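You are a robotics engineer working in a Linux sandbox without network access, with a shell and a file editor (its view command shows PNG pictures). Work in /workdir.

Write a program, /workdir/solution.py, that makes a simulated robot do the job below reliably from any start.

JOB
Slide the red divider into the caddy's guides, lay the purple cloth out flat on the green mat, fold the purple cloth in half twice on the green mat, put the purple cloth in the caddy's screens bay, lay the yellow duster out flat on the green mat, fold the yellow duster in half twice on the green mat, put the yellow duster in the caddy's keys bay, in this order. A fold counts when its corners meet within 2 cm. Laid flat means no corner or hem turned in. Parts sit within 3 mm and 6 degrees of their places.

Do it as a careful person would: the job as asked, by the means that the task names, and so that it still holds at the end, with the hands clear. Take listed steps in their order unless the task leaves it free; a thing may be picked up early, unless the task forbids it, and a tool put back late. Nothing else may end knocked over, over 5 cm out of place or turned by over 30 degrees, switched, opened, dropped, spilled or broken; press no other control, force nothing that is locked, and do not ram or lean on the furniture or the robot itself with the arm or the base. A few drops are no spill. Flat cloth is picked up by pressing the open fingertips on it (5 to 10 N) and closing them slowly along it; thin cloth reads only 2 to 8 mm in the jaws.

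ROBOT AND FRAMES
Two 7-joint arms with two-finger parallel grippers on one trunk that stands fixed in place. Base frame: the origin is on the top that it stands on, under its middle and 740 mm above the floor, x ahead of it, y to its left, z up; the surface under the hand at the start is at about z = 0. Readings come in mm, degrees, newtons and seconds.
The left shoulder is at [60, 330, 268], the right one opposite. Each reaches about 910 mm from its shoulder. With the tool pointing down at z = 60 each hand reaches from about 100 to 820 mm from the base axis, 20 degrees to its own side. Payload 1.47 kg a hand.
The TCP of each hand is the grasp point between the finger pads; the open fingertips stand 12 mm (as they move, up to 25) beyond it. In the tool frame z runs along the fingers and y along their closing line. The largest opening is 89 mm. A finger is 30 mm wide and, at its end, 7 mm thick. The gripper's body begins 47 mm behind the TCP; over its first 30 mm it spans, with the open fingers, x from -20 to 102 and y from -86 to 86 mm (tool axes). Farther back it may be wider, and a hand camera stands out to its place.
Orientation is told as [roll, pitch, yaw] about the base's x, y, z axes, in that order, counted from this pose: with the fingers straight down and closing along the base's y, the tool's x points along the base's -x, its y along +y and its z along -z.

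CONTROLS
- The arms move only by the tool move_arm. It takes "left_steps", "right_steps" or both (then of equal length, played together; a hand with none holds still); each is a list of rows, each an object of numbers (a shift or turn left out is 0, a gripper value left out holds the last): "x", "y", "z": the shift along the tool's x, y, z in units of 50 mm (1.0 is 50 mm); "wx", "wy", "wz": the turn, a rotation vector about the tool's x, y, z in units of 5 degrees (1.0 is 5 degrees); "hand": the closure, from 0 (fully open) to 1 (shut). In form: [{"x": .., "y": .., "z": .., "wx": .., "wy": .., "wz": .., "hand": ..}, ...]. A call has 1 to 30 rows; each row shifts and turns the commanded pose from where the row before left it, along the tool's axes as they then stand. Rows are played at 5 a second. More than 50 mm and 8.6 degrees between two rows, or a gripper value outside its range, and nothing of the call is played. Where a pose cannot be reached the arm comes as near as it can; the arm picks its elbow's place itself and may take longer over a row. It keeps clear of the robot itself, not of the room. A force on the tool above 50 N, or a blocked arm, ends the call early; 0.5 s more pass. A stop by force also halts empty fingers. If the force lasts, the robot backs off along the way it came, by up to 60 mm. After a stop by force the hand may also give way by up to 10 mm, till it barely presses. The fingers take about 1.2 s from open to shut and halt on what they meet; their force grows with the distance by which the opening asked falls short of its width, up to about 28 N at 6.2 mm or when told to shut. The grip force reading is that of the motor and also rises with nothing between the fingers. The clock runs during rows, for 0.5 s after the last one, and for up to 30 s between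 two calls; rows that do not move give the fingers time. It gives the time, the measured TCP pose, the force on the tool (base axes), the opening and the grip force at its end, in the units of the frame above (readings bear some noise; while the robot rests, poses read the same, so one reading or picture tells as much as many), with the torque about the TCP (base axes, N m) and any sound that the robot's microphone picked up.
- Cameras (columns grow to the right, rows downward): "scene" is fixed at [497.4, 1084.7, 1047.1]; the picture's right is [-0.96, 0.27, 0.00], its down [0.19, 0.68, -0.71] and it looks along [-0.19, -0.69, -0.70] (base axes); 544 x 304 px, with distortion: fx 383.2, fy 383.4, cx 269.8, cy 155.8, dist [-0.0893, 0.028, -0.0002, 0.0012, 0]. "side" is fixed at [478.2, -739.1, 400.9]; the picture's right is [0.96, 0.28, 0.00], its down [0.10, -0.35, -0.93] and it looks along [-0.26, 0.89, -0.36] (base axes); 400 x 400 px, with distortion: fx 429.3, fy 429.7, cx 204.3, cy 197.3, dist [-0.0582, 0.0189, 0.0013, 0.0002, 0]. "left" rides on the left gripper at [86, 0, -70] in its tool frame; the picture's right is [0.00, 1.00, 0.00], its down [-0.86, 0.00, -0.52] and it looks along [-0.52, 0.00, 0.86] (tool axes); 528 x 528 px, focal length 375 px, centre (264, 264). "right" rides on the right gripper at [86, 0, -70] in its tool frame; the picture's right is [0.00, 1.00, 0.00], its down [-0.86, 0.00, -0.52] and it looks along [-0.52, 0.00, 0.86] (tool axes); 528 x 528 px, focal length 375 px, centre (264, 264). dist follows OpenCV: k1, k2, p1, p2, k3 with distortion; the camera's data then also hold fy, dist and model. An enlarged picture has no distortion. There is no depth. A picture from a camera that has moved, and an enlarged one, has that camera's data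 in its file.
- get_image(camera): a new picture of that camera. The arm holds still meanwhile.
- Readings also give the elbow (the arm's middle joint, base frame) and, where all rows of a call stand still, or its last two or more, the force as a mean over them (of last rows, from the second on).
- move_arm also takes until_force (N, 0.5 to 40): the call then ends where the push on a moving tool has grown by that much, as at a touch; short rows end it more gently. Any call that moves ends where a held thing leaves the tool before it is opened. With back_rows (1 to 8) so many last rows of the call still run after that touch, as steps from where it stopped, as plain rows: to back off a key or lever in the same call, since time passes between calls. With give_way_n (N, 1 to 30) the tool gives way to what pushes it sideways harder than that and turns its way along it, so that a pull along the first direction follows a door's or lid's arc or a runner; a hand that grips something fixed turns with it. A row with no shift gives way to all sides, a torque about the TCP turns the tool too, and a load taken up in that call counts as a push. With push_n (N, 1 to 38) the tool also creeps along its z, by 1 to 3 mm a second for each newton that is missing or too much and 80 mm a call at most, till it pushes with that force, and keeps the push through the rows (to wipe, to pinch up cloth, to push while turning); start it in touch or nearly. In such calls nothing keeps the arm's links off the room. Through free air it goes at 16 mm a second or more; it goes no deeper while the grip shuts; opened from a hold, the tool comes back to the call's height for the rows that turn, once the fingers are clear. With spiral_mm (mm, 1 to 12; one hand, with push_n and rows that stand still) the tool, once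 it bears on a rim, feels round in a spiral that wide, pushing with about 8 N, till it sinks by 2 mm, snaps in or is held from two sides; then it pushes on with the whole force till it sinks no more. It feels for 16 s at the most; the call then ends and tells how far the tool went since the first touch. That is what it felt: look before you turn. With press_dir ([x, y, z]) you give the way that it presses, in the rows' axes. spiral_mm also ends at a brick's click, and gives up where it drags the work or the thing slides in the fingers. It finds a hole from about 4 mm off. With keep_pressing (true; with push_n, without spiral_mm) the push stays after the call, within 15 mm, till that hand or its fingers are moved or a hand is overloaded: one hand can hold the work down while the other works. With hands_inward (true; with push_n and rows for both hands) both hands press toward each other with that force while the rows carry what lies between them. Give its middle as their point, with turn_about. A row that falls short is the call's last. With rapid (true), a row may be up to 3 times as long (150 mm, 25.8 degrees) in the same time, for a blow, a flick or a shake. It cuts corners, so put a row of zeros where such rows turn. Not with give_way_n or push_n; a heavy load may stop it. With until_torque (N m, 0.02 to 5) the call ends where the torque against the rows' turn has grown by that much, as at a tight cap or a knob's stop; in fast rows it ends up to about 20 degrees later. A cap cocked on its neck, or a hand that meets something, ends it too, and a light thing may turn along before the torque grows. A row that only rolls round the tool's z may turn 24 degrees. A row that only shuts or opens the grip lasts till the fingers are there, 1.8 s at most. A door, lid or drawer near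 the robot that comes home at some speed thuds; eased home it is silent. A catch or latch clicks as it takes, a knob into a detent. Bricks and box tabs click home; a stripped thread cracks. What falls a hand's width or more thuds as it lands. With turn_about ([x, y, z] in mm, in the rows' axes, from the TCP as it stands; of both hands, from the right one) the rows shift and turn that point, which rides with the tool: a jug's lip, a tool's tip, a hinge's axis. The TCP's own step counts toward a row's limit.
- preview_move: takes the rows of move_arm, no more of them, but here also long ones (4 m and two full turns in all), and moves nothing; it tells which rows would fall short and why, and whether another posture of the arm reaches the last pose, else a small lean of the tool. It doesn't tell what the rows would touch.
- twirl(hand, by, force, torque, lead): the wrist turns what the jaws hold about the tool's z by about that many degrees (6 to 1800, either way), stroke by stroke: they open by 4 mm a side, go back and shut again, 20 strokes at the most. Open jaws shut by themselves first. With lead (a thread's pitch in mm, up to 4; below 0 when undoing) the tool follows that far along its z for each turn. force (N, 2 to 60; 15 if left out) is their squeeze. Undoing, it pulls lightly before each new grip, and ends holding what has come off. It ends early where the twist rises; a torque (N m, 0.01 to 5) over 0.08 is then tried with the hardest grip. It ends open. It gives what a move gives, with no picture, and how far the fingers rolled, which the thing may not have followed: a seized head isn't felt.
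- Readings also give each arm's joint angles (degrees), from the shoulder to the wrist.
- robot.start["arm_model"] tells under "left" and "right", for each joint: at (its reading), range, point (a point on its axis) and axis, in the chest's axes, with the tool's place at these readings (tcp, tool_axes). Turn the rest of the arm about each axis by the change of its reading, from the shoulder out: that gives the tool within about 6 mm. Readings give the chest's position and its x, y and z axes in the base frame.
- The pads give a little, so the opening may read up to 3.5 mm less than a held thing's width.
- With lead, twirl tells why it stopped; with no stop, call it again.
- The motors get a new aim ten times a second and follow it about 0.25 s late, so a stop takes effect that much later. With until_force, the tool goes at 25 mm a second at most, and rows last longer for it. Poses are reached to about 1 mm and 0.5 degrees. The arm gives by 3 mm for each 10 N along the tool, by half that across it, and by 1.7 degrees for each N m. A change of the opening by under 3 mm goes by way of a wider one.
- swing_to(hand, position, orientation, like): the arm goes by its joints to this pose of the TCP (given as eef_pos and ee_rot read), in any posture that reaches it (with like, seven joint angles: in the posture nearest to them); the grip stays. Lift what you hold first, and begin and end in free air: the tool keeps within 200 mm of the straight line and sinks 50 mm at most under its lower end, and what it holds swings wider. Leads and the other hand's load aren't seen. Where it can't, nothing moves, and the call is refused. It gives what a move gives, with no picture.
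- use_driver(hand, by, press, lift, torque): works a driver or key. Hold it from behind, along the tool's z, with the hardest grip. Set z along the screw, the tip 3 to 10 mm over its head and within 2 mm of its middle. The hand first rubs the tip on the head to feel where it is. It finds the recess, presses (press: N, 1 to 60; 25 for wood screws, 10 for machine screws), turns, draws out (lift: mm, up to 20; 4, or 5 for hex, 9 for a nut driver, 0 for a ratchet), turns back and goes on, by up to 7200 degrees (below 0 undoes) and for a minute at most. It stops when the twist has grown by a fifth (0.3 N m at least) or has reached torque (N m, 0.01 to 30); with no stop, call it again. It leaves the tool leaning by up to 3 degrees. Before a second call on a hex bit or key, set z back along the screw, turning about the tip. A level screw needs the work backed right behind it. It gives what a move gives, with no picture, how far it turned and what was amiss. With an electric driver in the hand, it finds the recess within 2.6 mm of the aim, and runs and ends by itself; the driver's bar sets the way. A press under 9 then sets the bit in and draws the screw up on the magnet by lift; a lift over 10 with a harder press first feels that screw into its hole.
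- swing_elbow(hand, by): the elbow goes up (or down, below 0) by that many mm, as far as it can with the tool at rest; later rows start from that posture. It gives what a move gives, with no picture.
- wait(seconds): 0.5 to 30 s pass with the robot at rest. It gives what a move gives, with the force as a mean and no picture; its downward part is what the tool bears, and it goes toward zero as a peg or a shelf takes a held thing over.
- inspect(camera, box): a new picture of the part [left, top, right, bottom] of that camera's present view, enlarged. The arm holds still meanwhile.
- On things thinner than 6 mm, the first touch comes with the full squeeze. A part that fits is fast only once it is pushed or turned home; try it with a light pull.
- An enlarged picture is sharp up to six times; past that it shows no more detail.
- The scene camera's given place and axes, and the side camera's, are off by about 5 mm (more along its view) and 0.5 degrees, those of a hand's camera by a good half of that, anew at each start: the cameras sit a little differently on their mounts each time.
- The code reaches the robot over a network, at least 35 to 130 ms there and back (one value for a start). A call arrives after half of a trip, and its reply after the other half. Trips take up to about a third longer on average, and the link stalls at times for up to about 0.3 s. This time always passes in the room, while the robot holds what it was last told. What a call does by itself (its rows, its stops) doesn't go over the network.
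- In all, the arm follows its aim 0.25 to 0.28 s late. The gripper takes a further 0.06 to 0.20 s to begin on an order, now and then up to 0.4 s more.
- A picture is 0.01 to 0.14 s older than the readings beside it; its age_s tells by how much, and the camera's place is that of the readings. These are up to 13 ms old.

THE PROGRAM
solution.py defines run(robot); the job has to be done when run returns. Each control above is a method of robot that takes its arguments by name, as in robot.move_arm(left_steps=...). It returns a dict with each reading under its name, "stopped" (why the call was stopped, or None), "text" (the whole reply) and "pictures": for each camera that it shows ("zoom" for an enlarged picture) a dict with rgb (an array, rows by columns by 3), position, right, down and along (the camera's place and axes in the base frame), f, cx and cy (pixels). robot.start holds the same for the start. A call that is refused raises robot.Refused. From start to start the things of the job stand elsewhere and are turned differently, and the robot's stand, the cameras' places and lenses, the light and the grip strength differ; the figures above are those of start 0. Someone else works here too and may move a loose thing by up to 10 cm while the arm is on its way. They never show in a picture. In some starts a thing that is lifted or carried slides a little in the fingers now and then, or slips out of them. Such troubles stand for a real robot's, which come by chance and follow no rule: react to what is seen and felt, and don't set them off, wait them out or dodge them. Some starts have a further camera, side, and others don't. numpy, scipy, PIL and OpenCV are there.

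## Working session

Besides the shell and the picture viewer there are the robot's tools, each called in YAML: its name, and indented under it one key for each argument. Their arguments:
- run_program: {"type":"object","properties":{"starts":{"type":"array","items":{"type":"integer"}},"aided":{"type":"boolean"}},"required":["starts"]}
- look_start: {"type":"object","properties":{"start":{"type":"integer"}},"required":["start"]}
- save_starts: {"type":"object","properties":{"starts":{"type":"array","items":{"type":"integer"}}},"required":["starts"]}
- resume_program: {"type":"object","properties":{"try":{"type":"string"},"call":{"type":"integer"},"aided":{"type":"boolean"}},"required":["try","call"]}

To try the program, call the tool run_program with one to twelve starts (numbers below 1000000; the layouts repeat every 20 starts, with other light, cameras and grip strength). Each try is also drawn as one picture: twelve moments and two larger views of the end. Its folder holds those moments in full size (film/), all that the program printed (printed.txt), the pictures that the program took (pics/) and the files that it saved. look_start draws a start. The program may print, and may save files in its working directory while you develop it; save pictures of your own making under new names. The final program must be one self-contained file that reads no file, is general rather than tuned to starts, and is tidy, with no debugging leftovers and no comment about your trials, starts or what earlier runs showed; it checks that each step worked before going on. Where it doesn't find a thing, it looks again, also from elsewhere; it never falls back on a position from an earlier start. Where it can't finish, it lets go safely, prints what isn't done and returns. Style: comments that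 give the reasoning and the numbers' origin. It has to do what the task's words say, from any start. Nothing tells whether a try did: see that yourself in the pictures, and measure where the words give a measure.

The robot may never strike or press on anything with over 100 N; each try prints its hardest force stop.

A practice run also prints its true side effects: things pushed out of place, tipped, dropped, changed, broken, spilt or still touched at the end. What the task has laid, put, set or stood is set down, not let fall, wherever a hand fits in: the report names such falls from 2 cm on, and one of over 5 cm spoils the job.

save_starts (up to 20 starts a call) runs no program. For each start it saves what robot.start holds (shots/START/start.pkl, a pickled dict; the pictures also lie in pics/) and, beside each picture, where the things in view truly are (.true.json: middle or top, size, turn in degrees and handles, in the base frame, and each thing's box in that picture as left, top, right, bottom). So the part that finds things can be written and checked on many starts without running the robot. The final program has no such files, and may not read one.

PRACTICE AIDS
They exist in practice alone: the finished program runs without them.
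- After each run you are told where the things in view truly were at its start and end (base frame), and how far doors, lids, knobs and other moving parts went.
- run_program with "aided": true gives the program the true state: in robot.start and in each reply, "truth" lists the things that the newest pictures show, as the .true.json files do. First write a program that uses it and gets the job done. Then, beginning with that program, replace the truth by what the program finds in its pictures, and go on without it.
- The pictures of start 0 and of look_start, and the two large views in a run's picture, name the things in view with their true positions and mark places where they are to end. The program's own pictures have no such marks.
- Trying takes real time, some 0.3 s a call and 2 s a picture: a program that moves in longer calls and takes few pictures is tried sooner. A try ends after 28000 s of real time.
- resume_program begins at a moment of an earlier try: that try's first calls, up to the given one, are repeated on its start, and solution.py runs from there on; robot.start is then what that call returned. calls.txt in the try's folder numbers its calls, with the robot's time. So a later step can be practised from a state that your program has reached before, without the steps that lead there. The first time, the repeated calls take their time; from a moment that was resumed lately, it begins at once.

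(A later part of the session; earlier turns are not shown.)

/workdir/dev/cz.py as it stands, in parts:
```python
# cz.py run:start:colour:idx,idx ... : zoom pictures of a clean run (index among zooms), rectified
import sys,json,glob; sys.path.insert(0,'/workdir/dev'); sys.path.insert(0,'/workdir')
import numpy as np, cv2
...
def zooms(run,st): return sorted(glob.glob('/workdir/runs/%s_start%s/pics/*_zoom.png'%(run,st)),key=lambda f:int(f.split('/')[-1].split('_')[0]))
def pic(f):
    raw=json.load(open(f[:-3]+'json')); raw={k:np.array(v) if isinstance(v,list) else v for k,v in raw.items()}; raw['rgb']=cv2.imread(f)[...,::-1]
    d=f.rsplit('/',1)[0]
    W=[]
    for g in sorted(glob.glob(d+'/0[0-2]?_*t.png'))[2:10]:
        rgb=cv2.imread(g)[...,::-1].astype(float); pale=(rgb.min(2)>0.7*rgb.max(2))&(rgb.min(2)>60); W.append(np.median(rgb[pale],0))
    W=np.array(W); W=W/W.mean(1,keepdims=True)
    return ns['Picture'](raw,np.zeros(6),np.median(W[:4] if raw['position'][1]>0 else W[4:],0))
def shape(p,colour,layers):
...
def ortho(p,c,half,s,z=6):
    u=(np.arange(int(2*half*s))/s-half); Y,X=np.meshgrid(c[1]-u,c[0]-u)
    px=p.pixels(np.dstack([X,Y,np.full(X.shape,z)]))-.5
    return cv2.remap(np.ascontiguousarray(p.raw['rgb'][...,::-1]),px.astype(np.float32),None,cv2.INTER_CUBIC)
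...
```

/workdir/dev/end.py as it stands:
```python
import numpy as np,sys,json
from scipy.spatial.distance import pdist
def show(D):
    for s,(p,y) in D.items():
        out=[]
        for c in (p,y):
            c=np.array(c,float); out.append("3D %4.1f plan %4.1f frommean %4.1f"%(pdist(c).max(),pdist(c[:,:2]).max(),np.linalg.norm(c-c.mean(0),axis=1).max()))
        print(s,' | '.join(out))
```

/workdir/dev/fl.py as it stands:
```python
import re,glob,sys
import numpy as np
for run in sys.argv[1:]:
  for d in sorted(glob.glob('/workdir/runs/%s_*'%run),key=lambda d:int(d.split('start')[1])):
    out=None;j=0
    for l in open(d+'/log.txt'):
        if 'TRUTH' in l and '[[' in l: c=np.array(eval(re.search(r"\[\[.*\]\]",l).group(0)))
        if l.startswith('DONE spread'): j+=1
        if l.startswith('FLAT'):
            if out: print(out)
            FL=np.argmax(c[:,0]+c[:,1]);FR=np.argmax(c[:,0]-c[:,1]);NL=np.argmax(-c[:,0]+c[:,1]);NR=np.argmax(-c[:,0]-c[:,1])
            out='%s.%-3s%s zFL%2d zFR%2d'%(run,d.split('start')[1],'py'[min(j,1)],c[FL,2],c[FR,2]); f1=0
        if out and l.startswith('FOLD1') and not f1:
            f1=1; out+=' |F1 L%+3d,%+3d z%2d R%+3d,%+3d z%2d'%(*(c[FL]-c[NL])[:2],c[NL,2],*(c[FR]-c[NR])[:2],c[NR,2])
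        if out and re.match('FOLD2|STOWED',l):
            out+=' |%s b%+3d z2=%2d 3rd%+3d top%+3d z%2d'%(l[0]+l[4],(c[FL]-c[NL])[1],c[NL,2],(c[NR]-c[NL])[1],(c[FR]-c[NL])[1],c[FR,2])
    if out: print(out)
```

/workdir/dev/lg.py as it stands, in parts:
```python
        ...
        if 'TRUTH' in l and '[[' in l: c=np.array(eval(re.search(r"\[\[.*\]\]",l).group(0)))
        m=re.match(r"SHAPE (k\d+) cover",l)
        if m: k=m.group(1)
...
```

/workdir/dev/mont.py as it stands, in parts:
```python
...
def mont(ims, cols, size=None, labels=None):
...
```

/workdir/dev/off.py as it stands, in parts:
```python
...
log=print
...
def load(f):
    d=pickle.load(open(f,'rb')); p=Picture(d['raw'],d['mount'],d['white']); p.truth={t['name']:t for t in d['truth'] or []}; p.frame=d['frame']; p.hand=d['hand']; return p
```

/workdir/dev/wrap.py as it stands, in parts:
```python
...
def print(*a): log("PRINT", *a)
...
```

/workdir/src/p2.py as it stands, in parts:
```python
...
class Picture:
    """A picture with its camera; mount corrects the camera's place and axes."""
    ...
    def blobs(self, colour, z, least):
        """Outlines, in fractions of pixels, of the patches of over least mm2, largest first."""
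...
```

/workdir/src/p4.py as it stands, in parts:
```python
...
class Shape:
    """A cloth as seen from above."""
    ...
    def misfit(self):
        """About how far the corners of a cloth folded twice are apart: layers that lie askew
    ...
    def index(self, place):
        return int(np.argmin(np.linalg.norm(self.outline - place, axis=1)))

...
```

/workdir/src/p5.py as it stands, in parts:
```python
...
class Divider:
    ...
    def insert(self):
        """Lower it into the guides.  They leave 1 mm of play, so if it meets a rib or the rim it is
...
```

run_program:
  starts: [0,1,2,3,4,8,9,10,12,13,14,16]
  aided: true

```text
start 0: the program ran to its end; ended at 327 s after 132 calls; force stops 0; side effects: none; picture: runs/077_start0/film.png
truly, at the start (base frame, mm): red divider middle [303.0, -27.0, 34.0], turned -1.0 degrees; purple cloth middle [249.0, 497.0, 20.0], its own corners [[263.0, 506.0, 1.0], [242.0, 410.0, 1.0], [243.0, 420.0, 2.0], [193.0, 580.0, 1.0]], 21% lying open; green mat top [320.0, 190.0, 2.0], turned 90.0 degrees; caddy's screens bay top [240.0, -165.0, 4.0], turned -90.0 degrees; yellow duster middle [456.0, 494.0, 20.0], its own corners [[497.0, 484.0, 1.0], [463.0, 382.0, 1.0], [393.0, 466.0, 38.0], [493.0, 584.0, 1.0]], 28% lying open; caddy's keys bay top [420.0, -165.0, 4.0], turned -90.0 degrees; divider stand middle [303.0, -27.0, 11.0], turned -1.0 degrees; cleaning caddy middle [330.0, -165.0, 23.0], turned -90.0 degrees
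truly, at the end (base frame, mm): red divider middle [303.0, -27.0, 34.0], turned -1.0 degrees; purple cloth middle [249.0, 497.0, 20.0], its own corners [[263.0, 506.0, 1.0], [242.0, 410.0, 1.0], [243.0, 420.0, 2.0], [193.0, 580.0, 1.0]], 21% lying open; green mat top [320.0, 190.0, 2.0], turned 90.0 degrees; caddy's screens bay top [240.0, -165.0, 4.0], turned -90.0 degrees; yellow duster middle [426.0, -170.0, 7.0], its own corners [[365.0, -108.0, 11.0], [370.0, -109.0, 5.0], [364.0, -123.0, 23.0], [366.0, -112.0, 18.0]], 25% lying open; caddy's keys bay top [420.0, -165.0, 4.0], turned -90.0 degrees; cleaning caddy middle [330.0, -165.0, 23.0], turned -90.0 degrees; divider stand middle [303.0, -27.0, 11.0], turned -1.0 degrees; lead plug middle [260.0, -408.0, 7.0], turned 0.0 degrees; lead plug middle [296.0, -428.0, 7.0], turned 0.0 degrees; lead plug middle [188.0, -398.0, 7.0], turned 0.0 degrees

start 1: the program ran to its end; ended at 337 s after 142 calls; force stops 0; side effects: none; picture: runs/077_start1/film.png
truly, at the start (base frame, mm): red divider middle [203.0, -25.0, 34.0], turned -8.0 degrees; purple cloth middle [248.0, 497.0, 20.0], its own corners [[263.0, 506.0, 1.0], [242.0, 410.0, 1.0], [242.0, 420.0, 2.0], [193.0, 580.0, 1.0]], 21% lying open; green mat top [320.0, 190.0, 2.0], turned 90.0 degrees; caddy's screens bay top [240.0, -165.0, 4.0], turned -90.0 degrees; yellow duster middle [456.0, 494.0, 20.0], its own corners [[497.0, 484.0, 1.0], [463.0, 382.0, 1.0], [393.0, 466.0, 38.0], [493.0, 584.0, 1.0]], 28% lying open; caddy's keys bay top [420.0, -165.0, 4.0], turned -90.0 degrees; divider stand middle [203.0, -25.0, 11.0], turned -8.0 degrees; cleaning caddy middle [330.0, -165.0, 23.0], turned -90.0 degrees
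truly, at the end (base frame, mm): red divider middle [203.0, -25.0, 34.0], turned -8.0 degrees; purple cloth middle [248.0, 497.0, 20.0], its own corners [[263.0, 506.0, 1.0], [242.0, 410.0, 1.0], [242.0, 420.0, 2.0], [193.0, 580.0, 1.0]], 21% lying open; green mat top [320.0, 190.0, 2.0], turned 90.0 degrees; caddy's screens bay top [240.0, -165.0, 4.0], turned -90.0 degrees; yellow duster middle [415.0, -167.0, 7.0], its own corners [[348.0, -114.0, 11.0], [352.0, -114.0, 5.0], [349.0, -126.0, 21.0], [346.0, -118.0, 15.0]], 26% lying open; caddy's keys bay top [420.0, -165.0, 4.0], turned -90.0 degrees; cleaning caddy middle [330.0, -165.0, 23.0], turned -90.0 degrees; divider stand middle [203.0, -25.0, 11.0], turned -8.0 degrees; lead plug middle [260.0, -408.0, 7.0], turned 0.0 degrees; lead plug middle [296.0, -428.0, 7.0], turned 0.0 degrees

start 2: the program ran to its end; ended at 320 s after 133 calls; force stops 0; side effects: none; picture: runs/077_start2/film.png
truly, at the start (base frame, mm): red divider middle [270.0, -32.0, 34.0], turned -4.0 degrees; purple cloth middle [249.0, 497.0, 20.0], its own corners [[263.0, 506.0, 1.0], [242.0, 410.0, 1.0], [243.0, 420.0, 2.0], [193.0, 580.0, 1.0]], 21% lying open; green mat top [320.0, 190.0, 2.0], turned 90.0 degrees; caddy's screens bay top [240.0, -165.0, 4.0], turned -90.0 degrees; yellow duster middle [456.0, 494.0, 20.0], its own corners [[497.0, 484.0, 1.0], [463.0, 382.0, 1.0], [393.0, 466.0, 38.0], [493.0, 584.0, 1.0]], 28% lying open; caddy's keys bay top [420.0, -165.0, 4.0], turned -90.0 degrees; divider stand middle [270.0, -32.0, 11.0], turned -4.0 degrees; cleaning caddy middle [330.0, -165.0, 23.0], turned -90.0 degrees
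truly, at the end (base frame, mm): red divider middle [270.0, -32.0, 34.0], turned -4.0 degrees; purple cloth middle [249.0, 497.0, 20.0], its own corners [[263.0, 506.0, 1.0], [242.0, 410.0, 1.0], [243.0, 420.0, 2.0], [193.0, 580.0, 1.0]], 21% lying open; green mat top [320.0, 190.0, 2.0], turned 90.0 degrees; caddy's screens bay top [240.0, -165.0, 4.0], turned -90.0 degrees; yellow duster middle [420.0, -177.0, 10.0], its own corners [[357.0, -120.0, 9.0], [360.0, -122.0, 5.0], [359.0, -120.0, 19.0], [372.0, -109.0, 12.0]], 24% lying open; caddy's keys bay top [420.0, -165.0, 4.0], turned -90.0 degrees; cleaning caddy middle [330.0, -165.0, 23.0], turned -90.0 degrees; divider stand middle [270.0, -32.0, 11.0], turned -4.0 degrees; lead plug middle [260.0, -408.0, 7.0], turned 0.0 degrees; lead plug middle [296.0, -428.0, 7.0], turned 0.0 degrees; lead plug middle [188.0, -398.0, 7.0], turned 0.0 degrees

start 3: the program ran to its end; ended at 454 s after 188 calls; force stops 0; side effects: none; picture: runs/077_start3/film.png
truly, at the start (base frame, mm): red divider middle [307.0, -29.0, 34.0], turned 1.0 degrees; purple cloth middle [248.0, 497.0, 20.0], its own corners [[263.0, 506.0, 1.0], [242.0, 410.0, 1.0], [242.0, 420.0, 2.0], [193.0, 580.0, 1.0]], 21% lying open; green mat top [320.0, 190.0, 2.0], turned 90.0 degrees; caddy's screens bay top [240.0, -165.0, 4.0], turned -90.0 degrees; yellow duster middle [456.0, 494.0, 20.0], its own corners [[497.0, 484.0, 1.0], [463.0, 382.0, 1.0], [393.0, 466.0, 38.0], [493.0, 584.0, 1.0]], 28% lying open; caddy's keys bay top [420.0, -165.0, 4.0], turned -90.0 degrees; divider stand middle [307.0, -29.0, 11.0], turned 1.0 degrees; cleaning caddy middle [330.0, -165.0, 23.0], turned -90.0 degrees
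truly, at the end (base frame, mm): red divider middle [307.0, -29.0, 34.0], turned 1.0 degrees; purple cloth middle [248.0, 497.0, 20.0], its own corners [[263.0, 506.0, 1.0], [242.0, 410.0, 1.0], [242.0, 420.0, 2.0], [193.0, 580.0, 1.0]], 21% lying open; green mat top [320.0, 190.0, 2.0], turned 90.0 degrees; caddy's screens bay top [240.0, -165.0, 4.0], turned -90.0 degrees; yellow duster middle [418.0, -158.0, 8.0], its own corners [[355.0, -101.0, 18.0], [364.0, -103.0, 5.0], [362.0, -100.0, 5.0], [354.0, -101.0, 18.0]], 26% lying open; caddy's keys bay top [420.0, -165.0, 4.0], turned -90.0 degrees; cleaning caddy middle [330.0, -165.0, 23.0], turned -90.0 degrees; divider stand middle [307.0, -29.0, 11.0], turned 1.0 degrees; lead plug middle [260.0, -408.0, 7.0], turned 0.0 degrees; lead plug middle [296.0, -428.0, 7.0], turned 0.0 degrees; lead plug middle [188.0, -398.0, 7.0], turned 0.0 degrees

start 4: the program ran to its end; ended at 470 s after 197 calls; force stops 1, the hardest at 50 N; side effects: none; picture: runs/077_start4/film.png
truly, at the start (base frame, mm): red divider middle [227.0, -31.0, 34.0], turned 3.0 degrees; purple cloth middle [249.0, 497.0, 20.0], its own corners [[263.0, 506.0, 1.0], [242.0, 410.0, 1.0], [243.0, 420.0, 2.0], [193.0, 580.0, 1.0]], 21% lying open; green mat top [320.0, 190.0, 2.0], turned 90.0 degrees; caddy's screens bay top [240.0, -165.0, 4.0], turned -90.0 degrees; yellow duster middle [456.0, 494.0, 20.0], its own corners [[497.0, 484.0, 1.0], [463.0, 382.0, 1.0], [393.0, 466.0, 38.0], [493.0, 584.0, 1.0]], 28% lying open; caddy's keys bay top [420.0, -165.0, 4.0], turned -90.0 degrees; divider stand middle [227.0, -31.0, 11.0], turned 3.0 degrees; cleaning caddy middle [330.0, -165.0, 23.0], turned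 -90.0 degrees
truly, at the end (base frame, mm): red divider middle [227.0, -31.0, 34.0], turned 3.0 degrees; purple cloth middle [249.0, 497.0, 20.0], its own corners [[263.0, 506.0, 1.0], [242.0, 410.0, 1.0], [243.0, 420.0, 2.0], [193.0, 580.0, 1.0]], 21% lying open; green mat top [320.0, 190.0, 2.0], turned 90.0 degrees; caddy's screens bay top [240.0, -165.0, 4.0], turned -90.0 degrees; yellow duster middle [414.0, -170.0, 10.0], its own corners [[342.0, -115.0, 5.0], [361.0, -114.0, 16.0], [356.0, -116.0, 18.0], [349.0, -115.0, 6.0]], 25% lying open; caddy's keys bay top [420.0, -165.0, 4.0], turned -90.0 degrees; cleaning caddy middle [330.0, -165.0, 23.0], turned -90.0 degrees; divider stand middle [227.0, -31.0, 11.0], turned 3.0 degrees; lead plug middle [260.0, -408.0, 7.0], turned 0.0 degrees; lead plug middle [296.0, -428.0, 7.0], turned 0.0 degrees

start 8: the program ran to its end; ended at 310 s after 136 calls; force stops 0; side effects: none; picture: runs/077_start8/film.png
truly, at the start (base frame, mm): red divider middle [296.0, -26.0, 34.0], turned -5.0 degrees; purple cloth middle [249.0, 497.0, 20.0], its own corners [[263.0, 506.0, 1.0], [242.0, 410.0, 1.0], [243.0, 420.0, 2.0], [193.0, 580.0, 1.0]], 21% lying open; green mat top [320.0, 190.0, 2.0], turned 90.0 degrees; caddy's screens bay top [240.0, -165.0, 4.0], turned -90.0 degrees; yellow duster middle [456.0, 494.0, 20.0], its own corners [[497.0, 484.0, 1.0], [463.0, 382.0, 1.0], [393.0, 466.0, 38.0], [493.0, 584.0, 1.0]], 28% lying open; caddy's keys bay top [420.0, -165.0, 4.0], turned -90.0 degrees; divider stand middle [296.0, -26.0, 11.0], turned -5.0 degrees; cleaning caddy middle [330.0, -165.0, 23.0], turned -90.0 degrees
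truly, at the end (base frame, mm): red divider middle [296.0, -26.0, 34.0], turned -5.0 degrees; purple cloth middle [249.0, 497.0, 20.0], its own corners [[263.0, 506.0, 1.0], [242.0, 410.0, 1.0], [243.0, 420.0, 2.0], [193.0, 580.0, 1.0]], 21% lying open; green mat top [320.0, 190.0, 2.0], turned 90.0 degrees; caddy's screens bay top [240.0, -165.0, 4.0], turned -90.0 degrees; yellow duster middle [424.0, -167.0, 7.0], its own corners [[367.0, -103.0, 10.0], [368.0, -109.0, 5.0], [358.0, -115.0, 15.0], [364.0, -107.0, 16.0]], 27% lying open; caddy's keys bay top [420.0, -165.0, 4.0], turned -90.0 degrees; cleaning caddy middle [330.0, -165.0, 23.0], turned -90.0 degrees; divider stand middle [296.0, -26.0, 11.0], turned -5.0 degrees; lead plug middle [260.0, -408.0, 7.0], turned 0.0 degrees; lead plug middle [296.0, -428.0, 7.0], turned 0.0 degrees; lead plug middle [188.0, -398.0, 7.0], turned 0.0 degrees

start 9: the program ran to its end; ended at 320 s after 136 calls; force stops 0; side effects: none; picture: runs/077_start9/film.png
truly, at the start (base frame, mm): red divider middle [292.0, -31.0, 34.0], turned 5.0 degrees; purple cloth middle [249.0, 497.0, 20.0], its own corners [[263.0, 506.0, 1.0], [242.0, 410.0, 1.0], [243.0, 420.0, 2.0], [193.0, 580.0, 1.0]], 21% lying open; green mat top [320.0, 190.0, 2.0], turned 90.0 degrees; caddy's screens bay top [240.0, -165.0, 4.0], turned -90.0 degrees; yellow duster middle [456.0, 494.0, 20.0], its own corners [[497.0, 484.0, 1.0], [463.0, 382.0, 1.0], [393.0, 466.0, 38.0], [493.0, 584.0, 1.0]], 28% lying open; caddy's keys bay top [420.0, -165.0, 4.0], turned -90.0 degrees; divider stand middle [292.0, -31.0, 11.0], turned 5.0 degrees; cleaning caddy middle [330.0, -165.0, 23.0], turned -90.0 degrees
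truly, at the end (base frame, mm): red divider middle [292.0, -31.0, 34.0], turned 5.0 degrees; purple cloth middle [249.0, 497.0, 20.0], its own corners [[263.0, 506.0, 1.0], [242.0, 410.0, 1.0], [243.0, 420.0, 2.0], [193.0, 580.0, 1.0]], 21% lying open; green mat top [320.0, 190.0, 2.0], turned 90.0 degrees; caddy's screens bay top [240.0, -165.0, 4.0], turned -90.0 degrees; yellow duster middle [425.0, -167.0, 7.0], its own corners [[370.0, -102.0, 9.0], [373.0, -103.0, 5.0], [361.0, -116.0, 21.0], [367.0, -105.0, 12.0]], 27% lying open; caddy's keys bay top [420.0, -165.0, 4.0], turned -90.0 degrees; cleaning caddy middle [330.0, -165.0, 23.0], turned -90.0 degrees; divider stand middle [292.0, -31.0, 11.0], turned 5.0 degrees; lead plug middle [260.0, -408.0, 7.0], turned 0.0 degrees; lead plug middle [296.0, -428.0, 7.0], turned 0.0 degrees; lead plug middle [188.0, -398.0, 7.0], turned 0.0 degrees

start 10: the program ran to its end; ended at 376 s after 156 calls; force stops 0; side effects: none; picture: runs/077_start10/film.png
truly, at the start (base frame, mm): red divider middle [285.0, -29.0, 34.0], turned -6.0 degrees; purple cloth middle [248.0, 497.0, 20.0], its own corners [[263.0, 506.0, 1.0], [242.0, 410.0, 1.0], [242.0, 420.0, 2.0], [193.0, 580.0, 1.0]], 21% lying open; green mat top [320.0, 190.0, 2.0], turned 90.0 degrees; caddy's screens bay top [240.0, -165.0, 4.0], turned -90.0 degrees; yellow duster middle [456.0, 494.0, 20.0], its own corners [[497.0, 484.0, 1.0], [463.0, 382.0, 1.0], [393.0, 466.0, 38.0], [493.0, 584.0, 1.0]], 28% lying open; caddy's keys bay top [420.0, -165.0, 4.0], turned -90.0 degrees; divider stand middle [285.0, -29.0, 11.0], turned -6.0 degrees; cleaning caddy middle [330.0, -165.0, 23.0], turned -90.0 degrees
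truly, at the end (base frame, mm): red divider middle [285.0, -29.0, 34.0], turned -6.0 degrees; purple cloth middle [248.0, 497.0, 20.0], its own corners [[263.0, 506.0, 1.0], [242.0, 410.0, 1.0], [242.0, 420.0, 2.0], [193.0, 580.0, 1.0]], 21% lying open; green mat top [320.0, 190.0, 2.0], turned 90.0 degrees; caddy's screens bay top [240.0, -165.0, 4.0], turned -90.0 degrees; yellow duster middle [425.0, -167.0, 8.0], its own corners [[366.0, -103.0, 6.0], [379.0, -107.0, 5.0], [352.0, -125.0, 17.0], [365.0, -104.0, 15.0]], 27% lying open; caddy's keys bay top [420.0, -165.0, 4.0], turned -90.0 degrees; cleaning caddy middle [330.0, -165.0, 23.0], turned -90.0 degrees; divider stand middle [285.0, -29.0, 11.0], turned -6.0 degrees; lead plug middle [260.0, -408.0, 7.0], turned 0.0 degrees; lead plug middle [296.0, -428.0, 7.0], turned 0.0 degrees

start 12: the program ran to its end; ended at 325 s after 136 calls; force stops 0; side effects: none; picture: runs/077_start12/film.png
truly, at the start (base frame, mm): red divider middle [273.0, -20.0, 34.0], turned 2.0 degrees; purple cloth middle [249.0, 497.0, 20.0], its own corners [[263.0, 506.0, 1.0], [242.0, 410.0, 1.0], [243.0, 420.0, 2.0], [193.0, 580.0, 1.0]], 21% lying open; green mat top [320.0, 190.0, 2.0], turned 90.0 degrees; caddy's screens bay top [240.0, -165.0, 4.0], turned -90.0 degrees; yellow duster middle [456.0, 494.0, 20.0], its own corners [[497.0, 484.0, 1.0], [463.0, 382.0, 1.0], [393.0, 466.0, 38.0], [493.0, 584.0, 1.0]], 28% lying open; caddy's keys bay top [420.0, -165.0, 4.0], turned -90.0 degrees; divider stand middle [273.0, -20.0, 11.0], turned 2.0 degrees; cleaning caddy middle [330.0, -165.0, 23.0], turned -90.0 degrees
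truly, at the end (base frame, mm): red divider middle [273.0, -20.0, 34.0], turned 2.0 degrees; purple cloth middle [249.0, 497.0, 20.0], its own corners [[263.0, 506.0, 1.0], [242.0, 410.0, 1.0], [243.0, 420.0, 2.0], [193.0, 580.0, 1.0]], 21% lying open; green mat top [320.0, 190.0, 2.0], turned 90.0 degrees; caddy's screens bay top [240.0, -165.0, 4.0], turned -90.0 degrees; yellow duster middle [423.0, -169.0, 8.0], its own corners [[358.0, -108.0, 11.0], [358.0, -111.0, 5.0], [368.0, -117.0, 22.0], [376.0, -106.0, 11.0]], 26% lying open; caddy's keys bay top [420.0, -165.0, 4.0], turned -90.0 degrees; cleaning caddy middle [330.0, -165.0, 23.0], turned -90.0 degrees; divider stand middle [273.0, -20.0, 11.0], turned 2.0 degrees; lead plug middle [260.0, -408.0, 7.0], turned 0.0 degrees; lead plug middle [296.0, -428.0, 7.0], turned 0.0 degrees; lead plug middle [188.0, -398.0, 7.0], turned 0.0 degrees

start 13: the program ran to its end; ended at 429 s after 178 calls; force stops 0; side effects: none; picture: runs/077_start13/film.png
truly, at the start (base frame, mm): red divider middle [232.0, -31.0, 34.0], turned 3.0 degrees; purple cloth middle [249.0, 497.0, 20.0], its own corners [[263.0, 506.0, 1.0], [242.0, 410.0, 1.0], [243.0, 420.0, 2.0], [193.0, 580.0, 1.0]], 21% lying open; green mat top [320.0, 190.0, 2.0], turned 90.0 degrees; caddy's screens bay top [240.0, -165.0, 4.0], turned -90.0 degrees; yellow duster middle [456.0, 494.0, 20.0], its own corners [[497.0, 484.0, 1.0], [463.0, 382.0, 1.0], [393.0, 466.0, 38.0], [493.0, 584.0, 1.0]], 28% lying open; caddy's keys bay top [420.0, -165.0, 4.0], turned -90.0 degrees; cleaning caddy middle [330.0, -165.0, 23.0], turned -90.0 degrees; divider stand middle [232.0, -31.0, 11.0], turned 3.0 degrees
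truly, at the end (base frame, mm): red divider middle [232.0, -31.0, 34.0], turned 3.0 degrees; purple cloth middle [249.0, 497.0, 20.0], its own corners [[263.0, 506.0, 1.0], [242.0, 410.0, 1.0], [243.0, 420.0, 2.0], [193.0, 580.0, 1.0]], 21% lying open; green mat top [320.0, 190.0, 2.0], turned 90.0 degrees; caddy's screens bay top [240.0, -165.0, 4.0], turned -90.0 degrees; yellow duster middle [427.0, -171.0, 9.0], its own corners [[364.0, -113.0, 10.0], [379.0, -107.0, 6.0], [377.0, -103.0, 6.0], [390.0, -102.0, 16.0]], 25% lying open; caddy's keys bay top [420.0, -165.0, 4.0], turned -90.0 degrees; cleaning caddy middle [330.0, -165.0, 23.0], turned -90.0 degrees; divider stand middle [232.0, -31.0, 11.0], turned 3.0 degrees; lead plug middle [260.0, -408.0, 7.0], turned 0.0 degrees; lead plug middle [296.0, -428.0, 7.0], turned 0.0 degrees

start 14: the program ran to its end; ended at 554 s after 230 calls; force stops 0; side effects: none; picture: runs/077_start14/film.png
truly, at the start (base frame, mm): red divider middle [313.0, -27.0, 34.0], turned 0.0 degrees; purple cloth middle [249.0, 497.0, 20.0], its own corners [[263.0, 506.0, 1.0], [242.0, 410.0, 1.0], [243.0, 420.0, 2.0], [193.0, 580.0, 1.0]], 21% lying open; green mat top [320.0, 190.0, 2.0], turned 90.0 degrees; caddy's screens bay top [240.0, -165.0, 4.0], turned -90.0 degrees; yellow duster middle [456.0, 494.0, 20.0], its own corners [[497.0, 484.0, 1.0], [463.0, 382.0, 1.0], [393.0, 466.0, 38.0], [493.0, 584.0, 1.0]], 28% lying open; caddy's keys bay top [420.0, -165.0, 4.0], turned -90.0 degrees; divider stand middle [313.0, -27.0, 11.0], turned 0.0 degrees; cleaning caddy middle [330.0, -165.0, 23.0], turned -90.0 degrees
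truly, at the end (base frame, mm): red divider middle [313.0, -27.0, 34.0], turned 0.0 degrees; purple cloth middle [249.0, 497.0, 20.0], its own corners [[263.0, 506.0, 1.0], [242.0, 410.0, 1.0], [243.0, 420.0, 2.0], [193.0, 580.0, 1.0]], 21% lying open; green mat top [320.0, 190.0, 2.0], turned 90.0 degrees; caddy's screens bay top [240.0, -165.0, 4.0], turned -90.0 degrees; yellow duster middle [420.0, -170.0, 9.0], its own corners [[349.0, -116.0, 10.0], [360.0, -112.0, 5.0], [359.0, -115.0, 12.0], [365.0, -110.0, 8.0]], 25% lying open; caddy's keys bay top [420.0, -165.0, 4.0], turned -90.0 degrees; cleaning caddy middle [330.0, -165.0, 23.0], turned -90.0 degrees; divider stand middle [313.0, -27.0, 11.0], turned 0.0 degrees; lead plug middle [260.0, -408.0, 7.0], turned 0.0 degrees; lead plug middle [296.0, -428.0, 7.0], turned 0.0 degrees; lead plug middle [188.0, -398.0, 7.0], turned 0.0 degrees

start 16: the program ran to its end; ended at 1048 s after 445 calls; force stops 0; side effects: none; picture: runs/077_start16/film.png
truly, at the start (base frame, mm): red divider middle [293.0, -24.0, 34.0], turned 4.0 degrees; purple cloth middle [248.0, 497.0, 20.0], its own corners [[263.0, 506.0, 1.0], [242.0, 410.0, 1.0], [242.0, 420.0, 2.0], [193.0, 580.0, 1.0]], 21% lying open; green mat top [320.0, 190.0, 2.0], turned 90.0 degrees; caddy's screens bay top [240.0, -165.0, 4.0], turned -90.0 degrees; yellow duster middle [456.0, 494.0, 20.0], its own corners [[497.0, 484.0, 1.0], [463.0, 382.0, 1.0], [393.0, 466.0, 38.0], [493.0, 584.0, 1.0]], 28% lying open; caddy's keys bay top [420.0, -165.0, 4.0], turned -90.0 degrees; divider stand middle [293.0, -24.0, 11.0], turned 4.0 degrees; cleaning caddy middle [330.0, -165.0, 23.0], turned -90.0 degrees
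truly, at the end (base frame, mm): red divider middle [293.0, -24.0, 34.0], turned 4.0 degrees; purple cloth middle [248.0, 497.0, 20.0], its own corners [[263.0, 506.0, 1.0], [242.0, 410.0, 1.0], [242.0, 420.0, 2.0], [193.0, 580.0, 1.0]], 21% lying open; green mat top [320.0, 190.0, 2.0], turned 90.0 degrees; caddy's screens bay top [240.0, -165.0, 4.0], turned -90.0 degrees; yellow duster middle [416.0, -168.0, 8.0], its own corners [[347.0, -123.0, 15.0], [353.0, -118.0, 8.0], [352.0, -107.0, 10.0], [356.0, -106.0, 11.0]], 27% lying open; caddy's keys bay top [420.0, -165.0, 4.0], turned -90.0 degrees; cleaning caddy middle [330.0, -165.0, 23.0], turned -90.0 degrees; divider stand middle [293.0, -24.0, 11.0], turned 4.0 degrees; lead plug middle [260.0, -408.0, 7.0], turned 0.0 degrees; lead plug middle [296.0, -428.0, 7.0], turned 0.0 degrees
```

```bash
cd /workdir; python3 dev/fl.py 077; python3 dev/sum.py 077 | cut -c1-420; grep -B2 -H "passed its limit" runs/077_*/log.txt | sed 's/runs.//; s/.log.txt//' | cut -c1-330
```

```text
077.0  p zFL16 zFR11 |F1 L +1, -2 z13 R -1, +0 z10 |F2 b -6 z2= 7 3rd -3 top-10 z16 |SE b -1 z2=11 3rd -4 top-15 z23
077.1  p zFL14 zFR 5 |F1 L +0, -2 z14 R +0, +2 z12 |F2 b -4 z2= 7 3rd +0 top -8 z17 |SE b +0 z2=11 3rd -4 top-12 z21
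077.2  p zFL14 zFR 3 |F1 L -3, -6 z16 R +1, +0 z13 |F2 b -7 z2= 4 3rd +9 top +0 z12 |SE b -2 z2= 9 3rd+11 top +0 z19
077.3  p zFL 3 zFR 3 |F1 L -1, +0 z10 R +1, -9 z 4 |F2 b -2 z2= 4 3rd +4 top -1 z12 |SE b -3 z2= 5 3rd -1 top -1 z18
077.4  p zFL 3 zFR13 |F1 L +1, +2 z 7 R -6, -1 z 4 |F2 b +2 z2= 4 3rd +7 top +0 z14 |SE b +0 z2= 5 3rd +1 top -1 z18
077.8  p zFL14 zFR 3 |F1 L +1, -2 z15 R +4, -3 z15 |F2 b -8 z2= 6 3rd -2 top-10 z11 |SE b -6 z2=10 3rd -4 top-12 z15
077.9  p zFL13 zFR11 |F1 L +1, -4 z13 R -2, -4 z 6 |F2 b -7 z2= 6 3rd -2 top-10 z17 |SE b -1 z2= 9 3rd -3 top-14 z21
077.10 p zFL14 zFR17 |F1 L -1, -1 z19 R -2,+14 z24 |F2 b -8 z2= 5 3rd +1 top-18 z18 |SE b -4 z2= 6 3rd -1 top-22 z17
077.12 p zFL14 zFR14 |F1 L +0, +0 z11 R -3, +4 z15 |F2 b -3 z2= 4 3rd +8 top -4 z11 |SE b -3 z2=11 3rd +2 top -9 z22
077.13 p zFL 4 zFR 3 |F1 L +1, +3 z 9 R -2, +4 z 3 |F2 b +0 z2= 4 3rd -6 top -9 z12 |SE b -4 z2= 6 3rd +1 top-10 z10
077.14 p zFL14 zFR 3 |F1 L +1, -3 z13 R -2, -9 z17 |F2 b -6 z2= 5 3rd +6 top -2 z 9 |SE b +4 z2=10 3rd +6 top +1 z12
077.16 p zFL10 zFR 3 |F1 L +5, -1 z12 R -8, -4 z16 |F2 b -1 z2= 6 3rd +3 top +1 z12 |SE b-11 z2=10 3rd +1 top-16 z15
0 0 D S335 part S208 S217 tug i FLAT S215 F1:10 over 4.0 3.0 miss2,3 lack18 i i i F2:15 m13 (43) ST:23 m10 out-18 | T528
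1 1 D S323 part S207 S216 tug i i FLAT S221 F1:11 over 5.0 3.0 miss2,3 lack21 i i i F2:14 m9 (30) ST:20 m11 out-15 | T512
2 2 D S333 part S200 S217 tug i FLAT S209 F1:14 over 2.00 1.00 miss8,3 lack17 i i i F2:16 m14 (49) ST:19 m17 out-16 | T506
3 0 D S324 part S203 S213 tug i i tug !#104 S208 i i i tug FLAT S211 F1:9 over 5.0 4.0 miss3,2 lack17 i i i F2:12 m10 (21) ST:16 m18 out-17 | T680
4 1 D S319 part S207 S223 tug i i i tug i i !#110 i !#115 S211 i i i FLAT S208 F1:6 over 3.0 0.00 miss4,6 lack18 i i i F2:13 m11 (68) ST:21 m30 out-14 | T652
8 2 D S335 part S198 S212 tug i i FLAT S208 F1:12 over 2.00 0.00 miss5,5 lack15 i i i F2:13 m14 (37) ST:15 m19 out-18 | T498
9 0 D S326 part S203 S219 tug i i FLAT S208 F1:10 over 2.00 2.00 miss2,2 lack19 i i i F2:15 m8 (47) ST:23 m20 out-12 | T488
10 1 D S320 part S199 S217 tug i FLAT S211 F1:25 over 3.0 5.0 miss4,3 i F1:20 over 3.0 0.00 miss7,2 i F1:20 over 3.0 0.00 miss10,3 lack15 i i i F2:23 m17 (45) ST:34 m34 out-15 | T558
12 0 D S324 part S213 S211 tug i i FLAT S208 F1:13 over 6.0 2.00 miss6,3 lack16 i i i F2:14 m17 (34) ST:20 m21 out-16 | T473
13 1 D S329 part S199 S215 tug i i i tug S209 i i i FLAT S209 F1:4 over 7.0 3.0 miss5,1 lack8 i i i F2:14 m13 (41) ST:28 m28 out-11 | T614
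14 2 D S335 part S204 S212 tug i i tug S233 i i i i tug i i S210 i i i FLAT !#181 S210 F1:13 over 4.0 3.0 miss3,3 lack17 i i i F2:12 m14 (32) ST:17 m20 out-18 | T681
16 1 D S322 part !#55 x !#61 x x D S333 part S206 S211 tug i i i tug i S200 i i i tug i i i blocked blocked blocked D S313 part S204 S215 tug i tug i S202 i i !#313 i i tug S211 i i i tug i i FLAT S213 F1:10 over 3.0 4.0 miss3,3 lack19 i i i F2:8 m12 (45) ST:19 m22 out-14 | T1366
077_start4-  mv#108 12 t=262.2 T=326 l [ 194.   124.2   41.6 -179.7    0.2    1.3] e[-1.  -0.7 -1.4] F[ 1.   0.3 -0.1] o4.0   
077_start4-  mv#109 3 t=263.4 T=327 l [ 194.3  126.8   32.2 -179.7    0.2    1.3] e[-0.7  1.9  0.2] F[-1.1 -0.3  0.2] o4.0   
077_start4:  mv#110 19 t=264.9 T=329 l [ 194.6  125.8   28.4 -179.7    0.2    1.3] e[-0.6 27.4 -3.6] F[-0.3  1.2  2.4] o4.0 {'push_n': 5} STOP stopped in row 5 (left hand): the force on the tool passed its limit at 50 N (the readings are from after the stop); the commanded pose is now the mea 
```

```bash
cd /workdir && for s in 3 4 13 14 16; do echo == $s; grep -E "^SHAPE k... cover|FLAT|PLAN|tug|DRAG" runs/077_start$s/log.txt | sed -E 's/corners \[\[.*\]\] //; s/^PLAN.*/PLAN/; s/^DRAG.*/DRAG/' | sed '/FLAT/q' | head -16 | tail -14 | cut -c1-150; done
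```

```text
== 3
DRAG
SHAPE k064 cover 0.97 sides [260.3 252.6 232.4 253. ] missing [ 5.8  5.3 15.3  0.9] crooked [0.9 2.2 9.9 1.4]
NOTE tug
SHAPE k073 cover 0.99 sides [259.4 242.6 253.3 253.1] missing [ 7.4  2.3 10.4  1.8] crooked [1.2 1.  7.  2. ]
SHAPE k085 cover 0.96 sides [252.7 258.1 258.3 217.4] missing [0.3 6.9 9.3 3.7] crooked [0.9 4.3 8.2 2.8]
NOTE tug
SHAPE k094 cover 1.00 sides [261.2 250.3 249.1 249. ] missing [7.9 3.4 1.7 1. ] crooked [0.8 1.  3.9 1.8]
SHAPE k098 cover 1.00 sides [261.2 250.3 249.2 249.2] missing [7.7 3.7 1.7 0.8] crooked [1.  1.1 3.7 1.7]
PLAN
SHAPE k125 cover 0.99 sides [253.2 251.4 253.6 248.3] missing [ 3.6  4.2 10.1  3.2] crooked [0.7 1.2 1.8 3.1]
SHAPE k129 cover 0.99 sides [253.2 251.4 253.5 248.4] missing [ 3.6  4.3 10.   3.3] crooked [0.8 1.1 1.7 3.1]
NOTE tug
SHAPE k137 cover 1.01 sides [257.3 246.8 258.2 251.1] missing [5.  4.9 1.  7.1] crooked [0.7 1.1 3.1 3.5]
FLAT
== 4
SHAPE k023 cover 0.28 sides [169.7  89.4 198.7 113.3] missing [27.2 19.4 15.4  1.2] crooked [16.  10.1 15.8 20. ]
DRAG
SHAPE k070 cover 1.00 sides [254.3 253.2 248.9 251.8] missing [ 0.5  0.4 12.9  1.1] crooked [1.4 2.3 7.8 1.7]
NOTE tug
SHAPE k079 cover 0.91 sides [243.7 213.3 252.1 256.2] missing [15.9  2.1  0.3  3.4] crooked [11.1  8.6  1.6  1. ]
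SHAPE k095 cover 0.91 sides [243.9 213.9 253.4 255.9] missing [16.1  2.2  0.5  3.2] crooked [11.2  8.   1.6  1.2]
NOTE tug
SHAPE k103 cover 0.97 sides [240.8 246.3 266.7 245.4] missing [ 3.1  2.5  3.1 22.6] crooked [ 4.3  2.9  1.6 16.9]
SHAPE k120 cover 0.97 sides [237.9 246.1 268.5 246.1] missing [ 2.7  2.5  2.9 15.7] crooked [ 4.5  2.9  2.  10.4]
PLAN
SHAPE k146 cover 1.02 sides [255.7 255.  253.9 252.1] missing [5.8 1.3 2.1 2.2] crooked [0.9 0.9 1.3 3.2]
FLAT
== 13
SHAPE k023 cover 0.28 sides [169.5  88.5 199.3 115.4] missing [28.3 18.7 15.1  1.2] crooked [15.9  9.7 15.9 21.3]
DRAG
SHAPE k064 cover 0.98 sides [253.3 250.2 251.6 243.4] missing [ 0.4  1.3  1.  12.8] crooked [0.7 1.5 2.6 7.1]
NOTE tug
SHAPE k073 cover 0.95 sides [242.4 242.7 257.7 244. ] missing [0.3 1.5 9.  5.5] crooked [1.2 2.  5.8 3.6]
SHAPE k089 cover 0.96 sides [243.  246.8 257.5 240.9] missing [0.6 1.4 4.8 4.3] crooked [1.3 2.3 3.4 3.2]
NOTE tug
SHAPE k097 cover 0.99 sides [258.2 250.4 254.1 240.4] missing [1.2 2.6 6.2 0.7] crooked [0.8 1.5 3.7 2. ]
SHAPE k101 cover 0.99 sides [258.1 250.2 254.2 240.5] missing [1.2 2.4 6.  0.9] crooked [0.9 1.5 3.9 2.2]
PLAN
SHAPE k127 cover 1.03 sides [255.8 254.4 255.2 254.7] missing [3.3 1.7 2.7 1.1] crooked [0.5 0.9 1.3 0.6]
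FLAT
== 14
SHAPE k064 cover 0.95 sides [252.8 246.1 251.5 234.5] missing [ 1.   0.6  5.4 13.9] crooked [0.9 0.8 5.4 7. ]
NOTE tug
SHAPE k073 cover 0.99 sides [253.4 242.1 256.1 252.3] missing [1.5 2.4 9.7 4.5] crooked [0.7 1.9 6.1 2.9]
SHAPE k085 cover 0.97 sides [253.7 252.  255.  232.6] missing [1.1 3.  5.8 2.7] crooked [1.3 2.4 2.2 6.3]
NOTE tug
SHAPE k093 cover 1.00 sides [251.9 245.3 257.8 255.1] missing [ 2.9  0.4  0.1 11.9] crooked [4.1 1.4 0.6 6. ]
SHAPE k097 cover 1.00 sides [252.1 245.4 257.8 255.2] missing [ 3.1  0.4  0.1 11.7] crooked [4.2 1.4 0.6 5.9]
PLAN
SHAPE k123 cover 1.02 sides [252.1 257.6 257.7 256.5] missing [20.   0.5  1.3  6.6] crooked [1.4 2.1 3.1 8.1]
SHAPE k131 cover 1.00 sides [248.1 256.7 256.6 251.4] missing [12.   2.   0.9  7.1] crooked [1.5 1.  3.  4.2]
NOTE tug
SHAPE k139 cover 1.01 sides [254.1 258.8 259.4 245.8] missing [12.8  2.3  3.8  5.8] crooked [1.5 2.1 2.6 5.4]
SHAPE k152 cover 1.01 sides [247.  256.4 260.6 251.7] missing [8.5 1.6 2.6 4.2] crooked [1.1 1.3 1.6 4.3]
PLAN
== 16
SHAPE k072 cover 0.44 sides [332.8 161.7 332.8 161.7] missing [  2.6   4.7 112.4 106.1] crooked [11.6 97.9 83.8 90.7]
DRAG
SHAPE k113 cover 0.95 sides [240.4 252.1 253.5 243.1] missing [7.7 8.2 5.1 0.9] crooked [ 1.8 10.4  1.1  4.9]
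NOTE tug
SHAPE k121 cover 0.97 sides [255.2 250.5 254.3 240.7] missing [ 7.2 12.3 15.5  1.1] crooked [ 1.9 12.8  1.1  1.3]
SHAPE k138 cover 0.96 sides [245.7 252.2 249.9 248.9] missing [ 9.3 14.9  1.7  9. ] crooked [7.9 0.9 1.8 2. ]
NOTE tug
SHAPE k146 cover 0.99 sides [251.9 248.1 259.  251.7] missing [9.  8.2 7.6 4.8] crooked [1.7 8.  1.1 4.6]
SHAPE k154 cover 1.00 sides [251.6 248.6 258.9 251.5] missing [9.  7.6 7.7 4.4] crooked [1.8 6.8 0.7 3.7]
PLAN
SHAPE k180 cover 1.00 sides [253.5 241.6 258.8 257.3] missing [12.4  1.3  4.   9.6] crooked [1.3 1.6 3.1 3. ]
SHAPE k184 cover 1.00 sides [253.6 241.5 258.5 257.4] missing [12.5  1.3  4.1  9.3] crooked [1.3 1.5 3.  2.9]
NOTE tug
SHAPE k192 cover 0.96 sides [255.2 225.9 250.2 262.3] missing [11.7  9.2  4.9  8.4] crooked [2.9 3.3 2.  3.3]
```

```bash
cd /workdir && cat dev/off.py | head -30; cat > dev/bd.py <<'EOF'
import sys; sys.path.insert(0,'/workdir/dev')
from stages import *
import cz, pickle
from scipy.spatial.distance import pdist
D=[]
for run in ('069','071','073','074','075','077'):
  for d in sorted(glob.glob('/workdir/runs/%s_*'%run),key=lambda d:int(d.split('start')[1])):
    last=None
    for l in open(d+'/log.txt'):
        if 'TRUTH' in l and '[[' in l: c=np.array(eval(re.search(r"\[\[.*\]\]",l).group(0)))
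        m=re.match(r"SHAPE (k\d+) cover",l)
        if m: k=m.group(1)
        m=re.match(r"FOLD1|FOLD2|STOWED",l)
        if m:
            if m.group(0)!=last and m.group(0)!='FOLD1':
                p=load(d+'/'+k+'.pkl'); best=None
                for col in ('purple','yellow'):
                    b=p.blobs(col,9,4000)
                    if b:
                        s=Shape(p,b[0],9)
                        if best is None or s.cover>best[1].cover: best=(col,s)
                if best: D.append((m.group(0),'%s.%s.%s'%(run,d.split('start')[1],k),best[0],c,p.raw,p.place,p.axes,p.white))
            last=m.group(0)
src=open('/workdir/tmp/r76.py').read(); T=eval(src[src.index('show(')+4:])
for st,(cp,cy) in T.items():
    Z=cz.zooms('076',st)
    import json
    for col,c,x in (('purple',cp,240),('yellow',cy,420)):
        f=[z for z in Z if np.linalg.norm(np.array(json.load(open(z[:-3]+'json'))['position'])-(x,-165,430))<60][-1]
        p=cz.pic(f); D.append(('STOWED','076.%d'%st,col,np.array(c),p.raw,p.place,p.axes,p.white))
pickle.dump(D,open('/workdir/tmp/bd.pkl','wb')); print(len(D))
EOF
python3 dev/bd.py
```

```text
import glob, pickle, sys, os, numpy as np, cv2
np.set_printoptions(precision=1, suppress=True, linewidth=220)
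sys.path.insert(0,'/workdir/dev')
from mont import mont
log=print
for f in sorted(glob.glob('/workdir/src/p*.py')): exec(compile(open(f).read(),f,'exec'))
def load(f):
    d=pickle.load(open(f,'rb')); p=Picture(d['raw'],d['mount'],d['white']); p.truth={t['name']:t for t in d['truth'] or []}; p.frame=d['frame']; p.hand=d['hand']; return p
244
```

```bash
cd /workdir && cat > dev/be.py <<'EOF'
import sys; sys.path.insert(0,'/workdir/dev')
from stages import *
import stages; stages.log=lambda *a:0
from scipy.spatial.distance import pdist
R=[]
for kind,name,col,c,raw,place,axes,white in pickle.load(open('/workdir/tmp/bd.pkl','rb')):
    p=Picture(raw,np.zeros(6),white); p.place,p.axes=place,axes
    s=Shape(p,p.blobs(col,9,4000)[0],9)
    R.append((kind,name,col,c,s,pdist(c).max(),pdist(c[:,:2]).max(),s.misfit()))
if __name__=='__main__':
  for kind in ('FOLD2','STOWED'):
    X=[r for r in R if r[0]==kind]; print(kind,len(X))
    for lo,hi in ((0,10),(10,13),(13,16),(16,18.5),(18.5,21),(21,24),(24,27),(27,32),(32,999)):
        Y=[r for r in X if lo<=r[7]<hi]
        print('  m',lo,hi,'n',len(Y),'3D>20:',sum(r[5]>20 for r in Y),'plan>20:',sum(r[6]>20 for r in Y),' '.join('%s%s:%.0f/%.0f'%(r[1][1:6],r[2][0],r[5],r[6]) for r in Y if r[5]>20 and hi<40))
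EOF
python3 dev/be.py
```

```text
FOLD2 115
  m 0 10 n 38 3D>20: 2 plan>20: 2 69.28p:30/28 73.46y:30/30
  m 10 13 n 26 3D>20: 2 plan>20: 1 73.44y:22/19 73.52y:34/34
  m 13 16 n 28 3D>20: 5 plan>20: 1 69.27y:23/23 71.39y:21/19 73.45y:20/20 73.51p:21/16 74.5.y:21/17
  m 16 18.5 n 9 3D>20: 2 plan>20: 1 69.29y:22/21 77.10y:23/19
  m 18.5 21 n 4 3D>20: 2 plan>20: 2 71.35y:21/20 71.43y:22/22
  m 21 24 n 2 3D>20: 2 plan>20: 1 73.45p:21/17 73.47p:28/25
  m 24 27 n 3 3D>20: 3 plan>20: 3 71.43p:21/21 73.55y:27/23 74.9.p:25/22
  m 27 32 n 0 3D>20: 0 plan>20: 0 
  m 32 999 n 5 3D>20: 3 plan>20: 3 
STOWED 129
  m 0 10 n 27 3D>20: 4 plan>20: 1 69.24p:22/13 71.36y:20/18 71.37p:32/32 73.53y:23/17
  m 10 13 n 18 3D>20: 5 plan>20: 1 73.44y:22/19 73.48p:21/21 73.51p:22/20 77.0.y:24/15 77.1.y:20/12
  m 13 16 n 25 3D>20: 9 plan>20: 4 69.28p:37/36 71.39p:56/56 73.47y:22/15 73.49p:20/19 73.52y:26/26 73.54y:22/13 74.1.y:47/47 76.59y:20/13 76.66p:20/15
  m 16 18.5 n 8 3D>20: 2 plan>20: 1 73.44p:35/35 73.51y:25/17
  m 18.5 21 n 13 3D>20: 7 plan>20: 4 71.34p:41/40 73.51p:26/20 74.0.y:52/51 74.8.p:22/21 77.9.y:24/18 77.12y:21/19 76.57y:29/28
  m 21 24 n 14 3D>20: 6 plan>20: 3 69.23y:26/24 73.52y:40/39 75.20p:52/52 75.21y:24/18 76.63y:20/20 76.66y:21/18
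  m 24 27 n 6 3D>20: 5 plan>20: 3 69.28p:21/21 71.33p:53/53 71.34y:21/13 71.42p:23/23 76.64p:21/19
  m 27 32 n 6 3D>20: 6 plan>20: 4 74.9.p:35/32 75.25y:69/69 75.28p:21/19 77.4.y:22/19 77.13y:29/28 76.67p:30/29
  m 32 999 n 12 3D>20: 11 plan>20: 11 
```

```bash
cd /workdir && cat > tmp/v.py <<'EOF'
import sys; sys.path.insert(0,'/workdir/dev')
from be import *
X=[r for r in R if r[0]=='STOWED' and r[7]<23.5 and r[5]>22.5]
ims=[];L=[]
for r in X[:24]:
    p=r[4].picture; p.truth={'a':{'own_corners':r[3].tolist()}}
    ims.append(ortho(p,r[4].middle,85,1.45,9)); L.append('%s m%.0f %.0f/%.0f'%(r[1][:6],r[7],r[5],r[6]))
cv2.imwrite('/workdir/tmp/m.png',mont(ims,6,None,L))
EOF
python3 tmp/v.py
```

```text
(no output)
```

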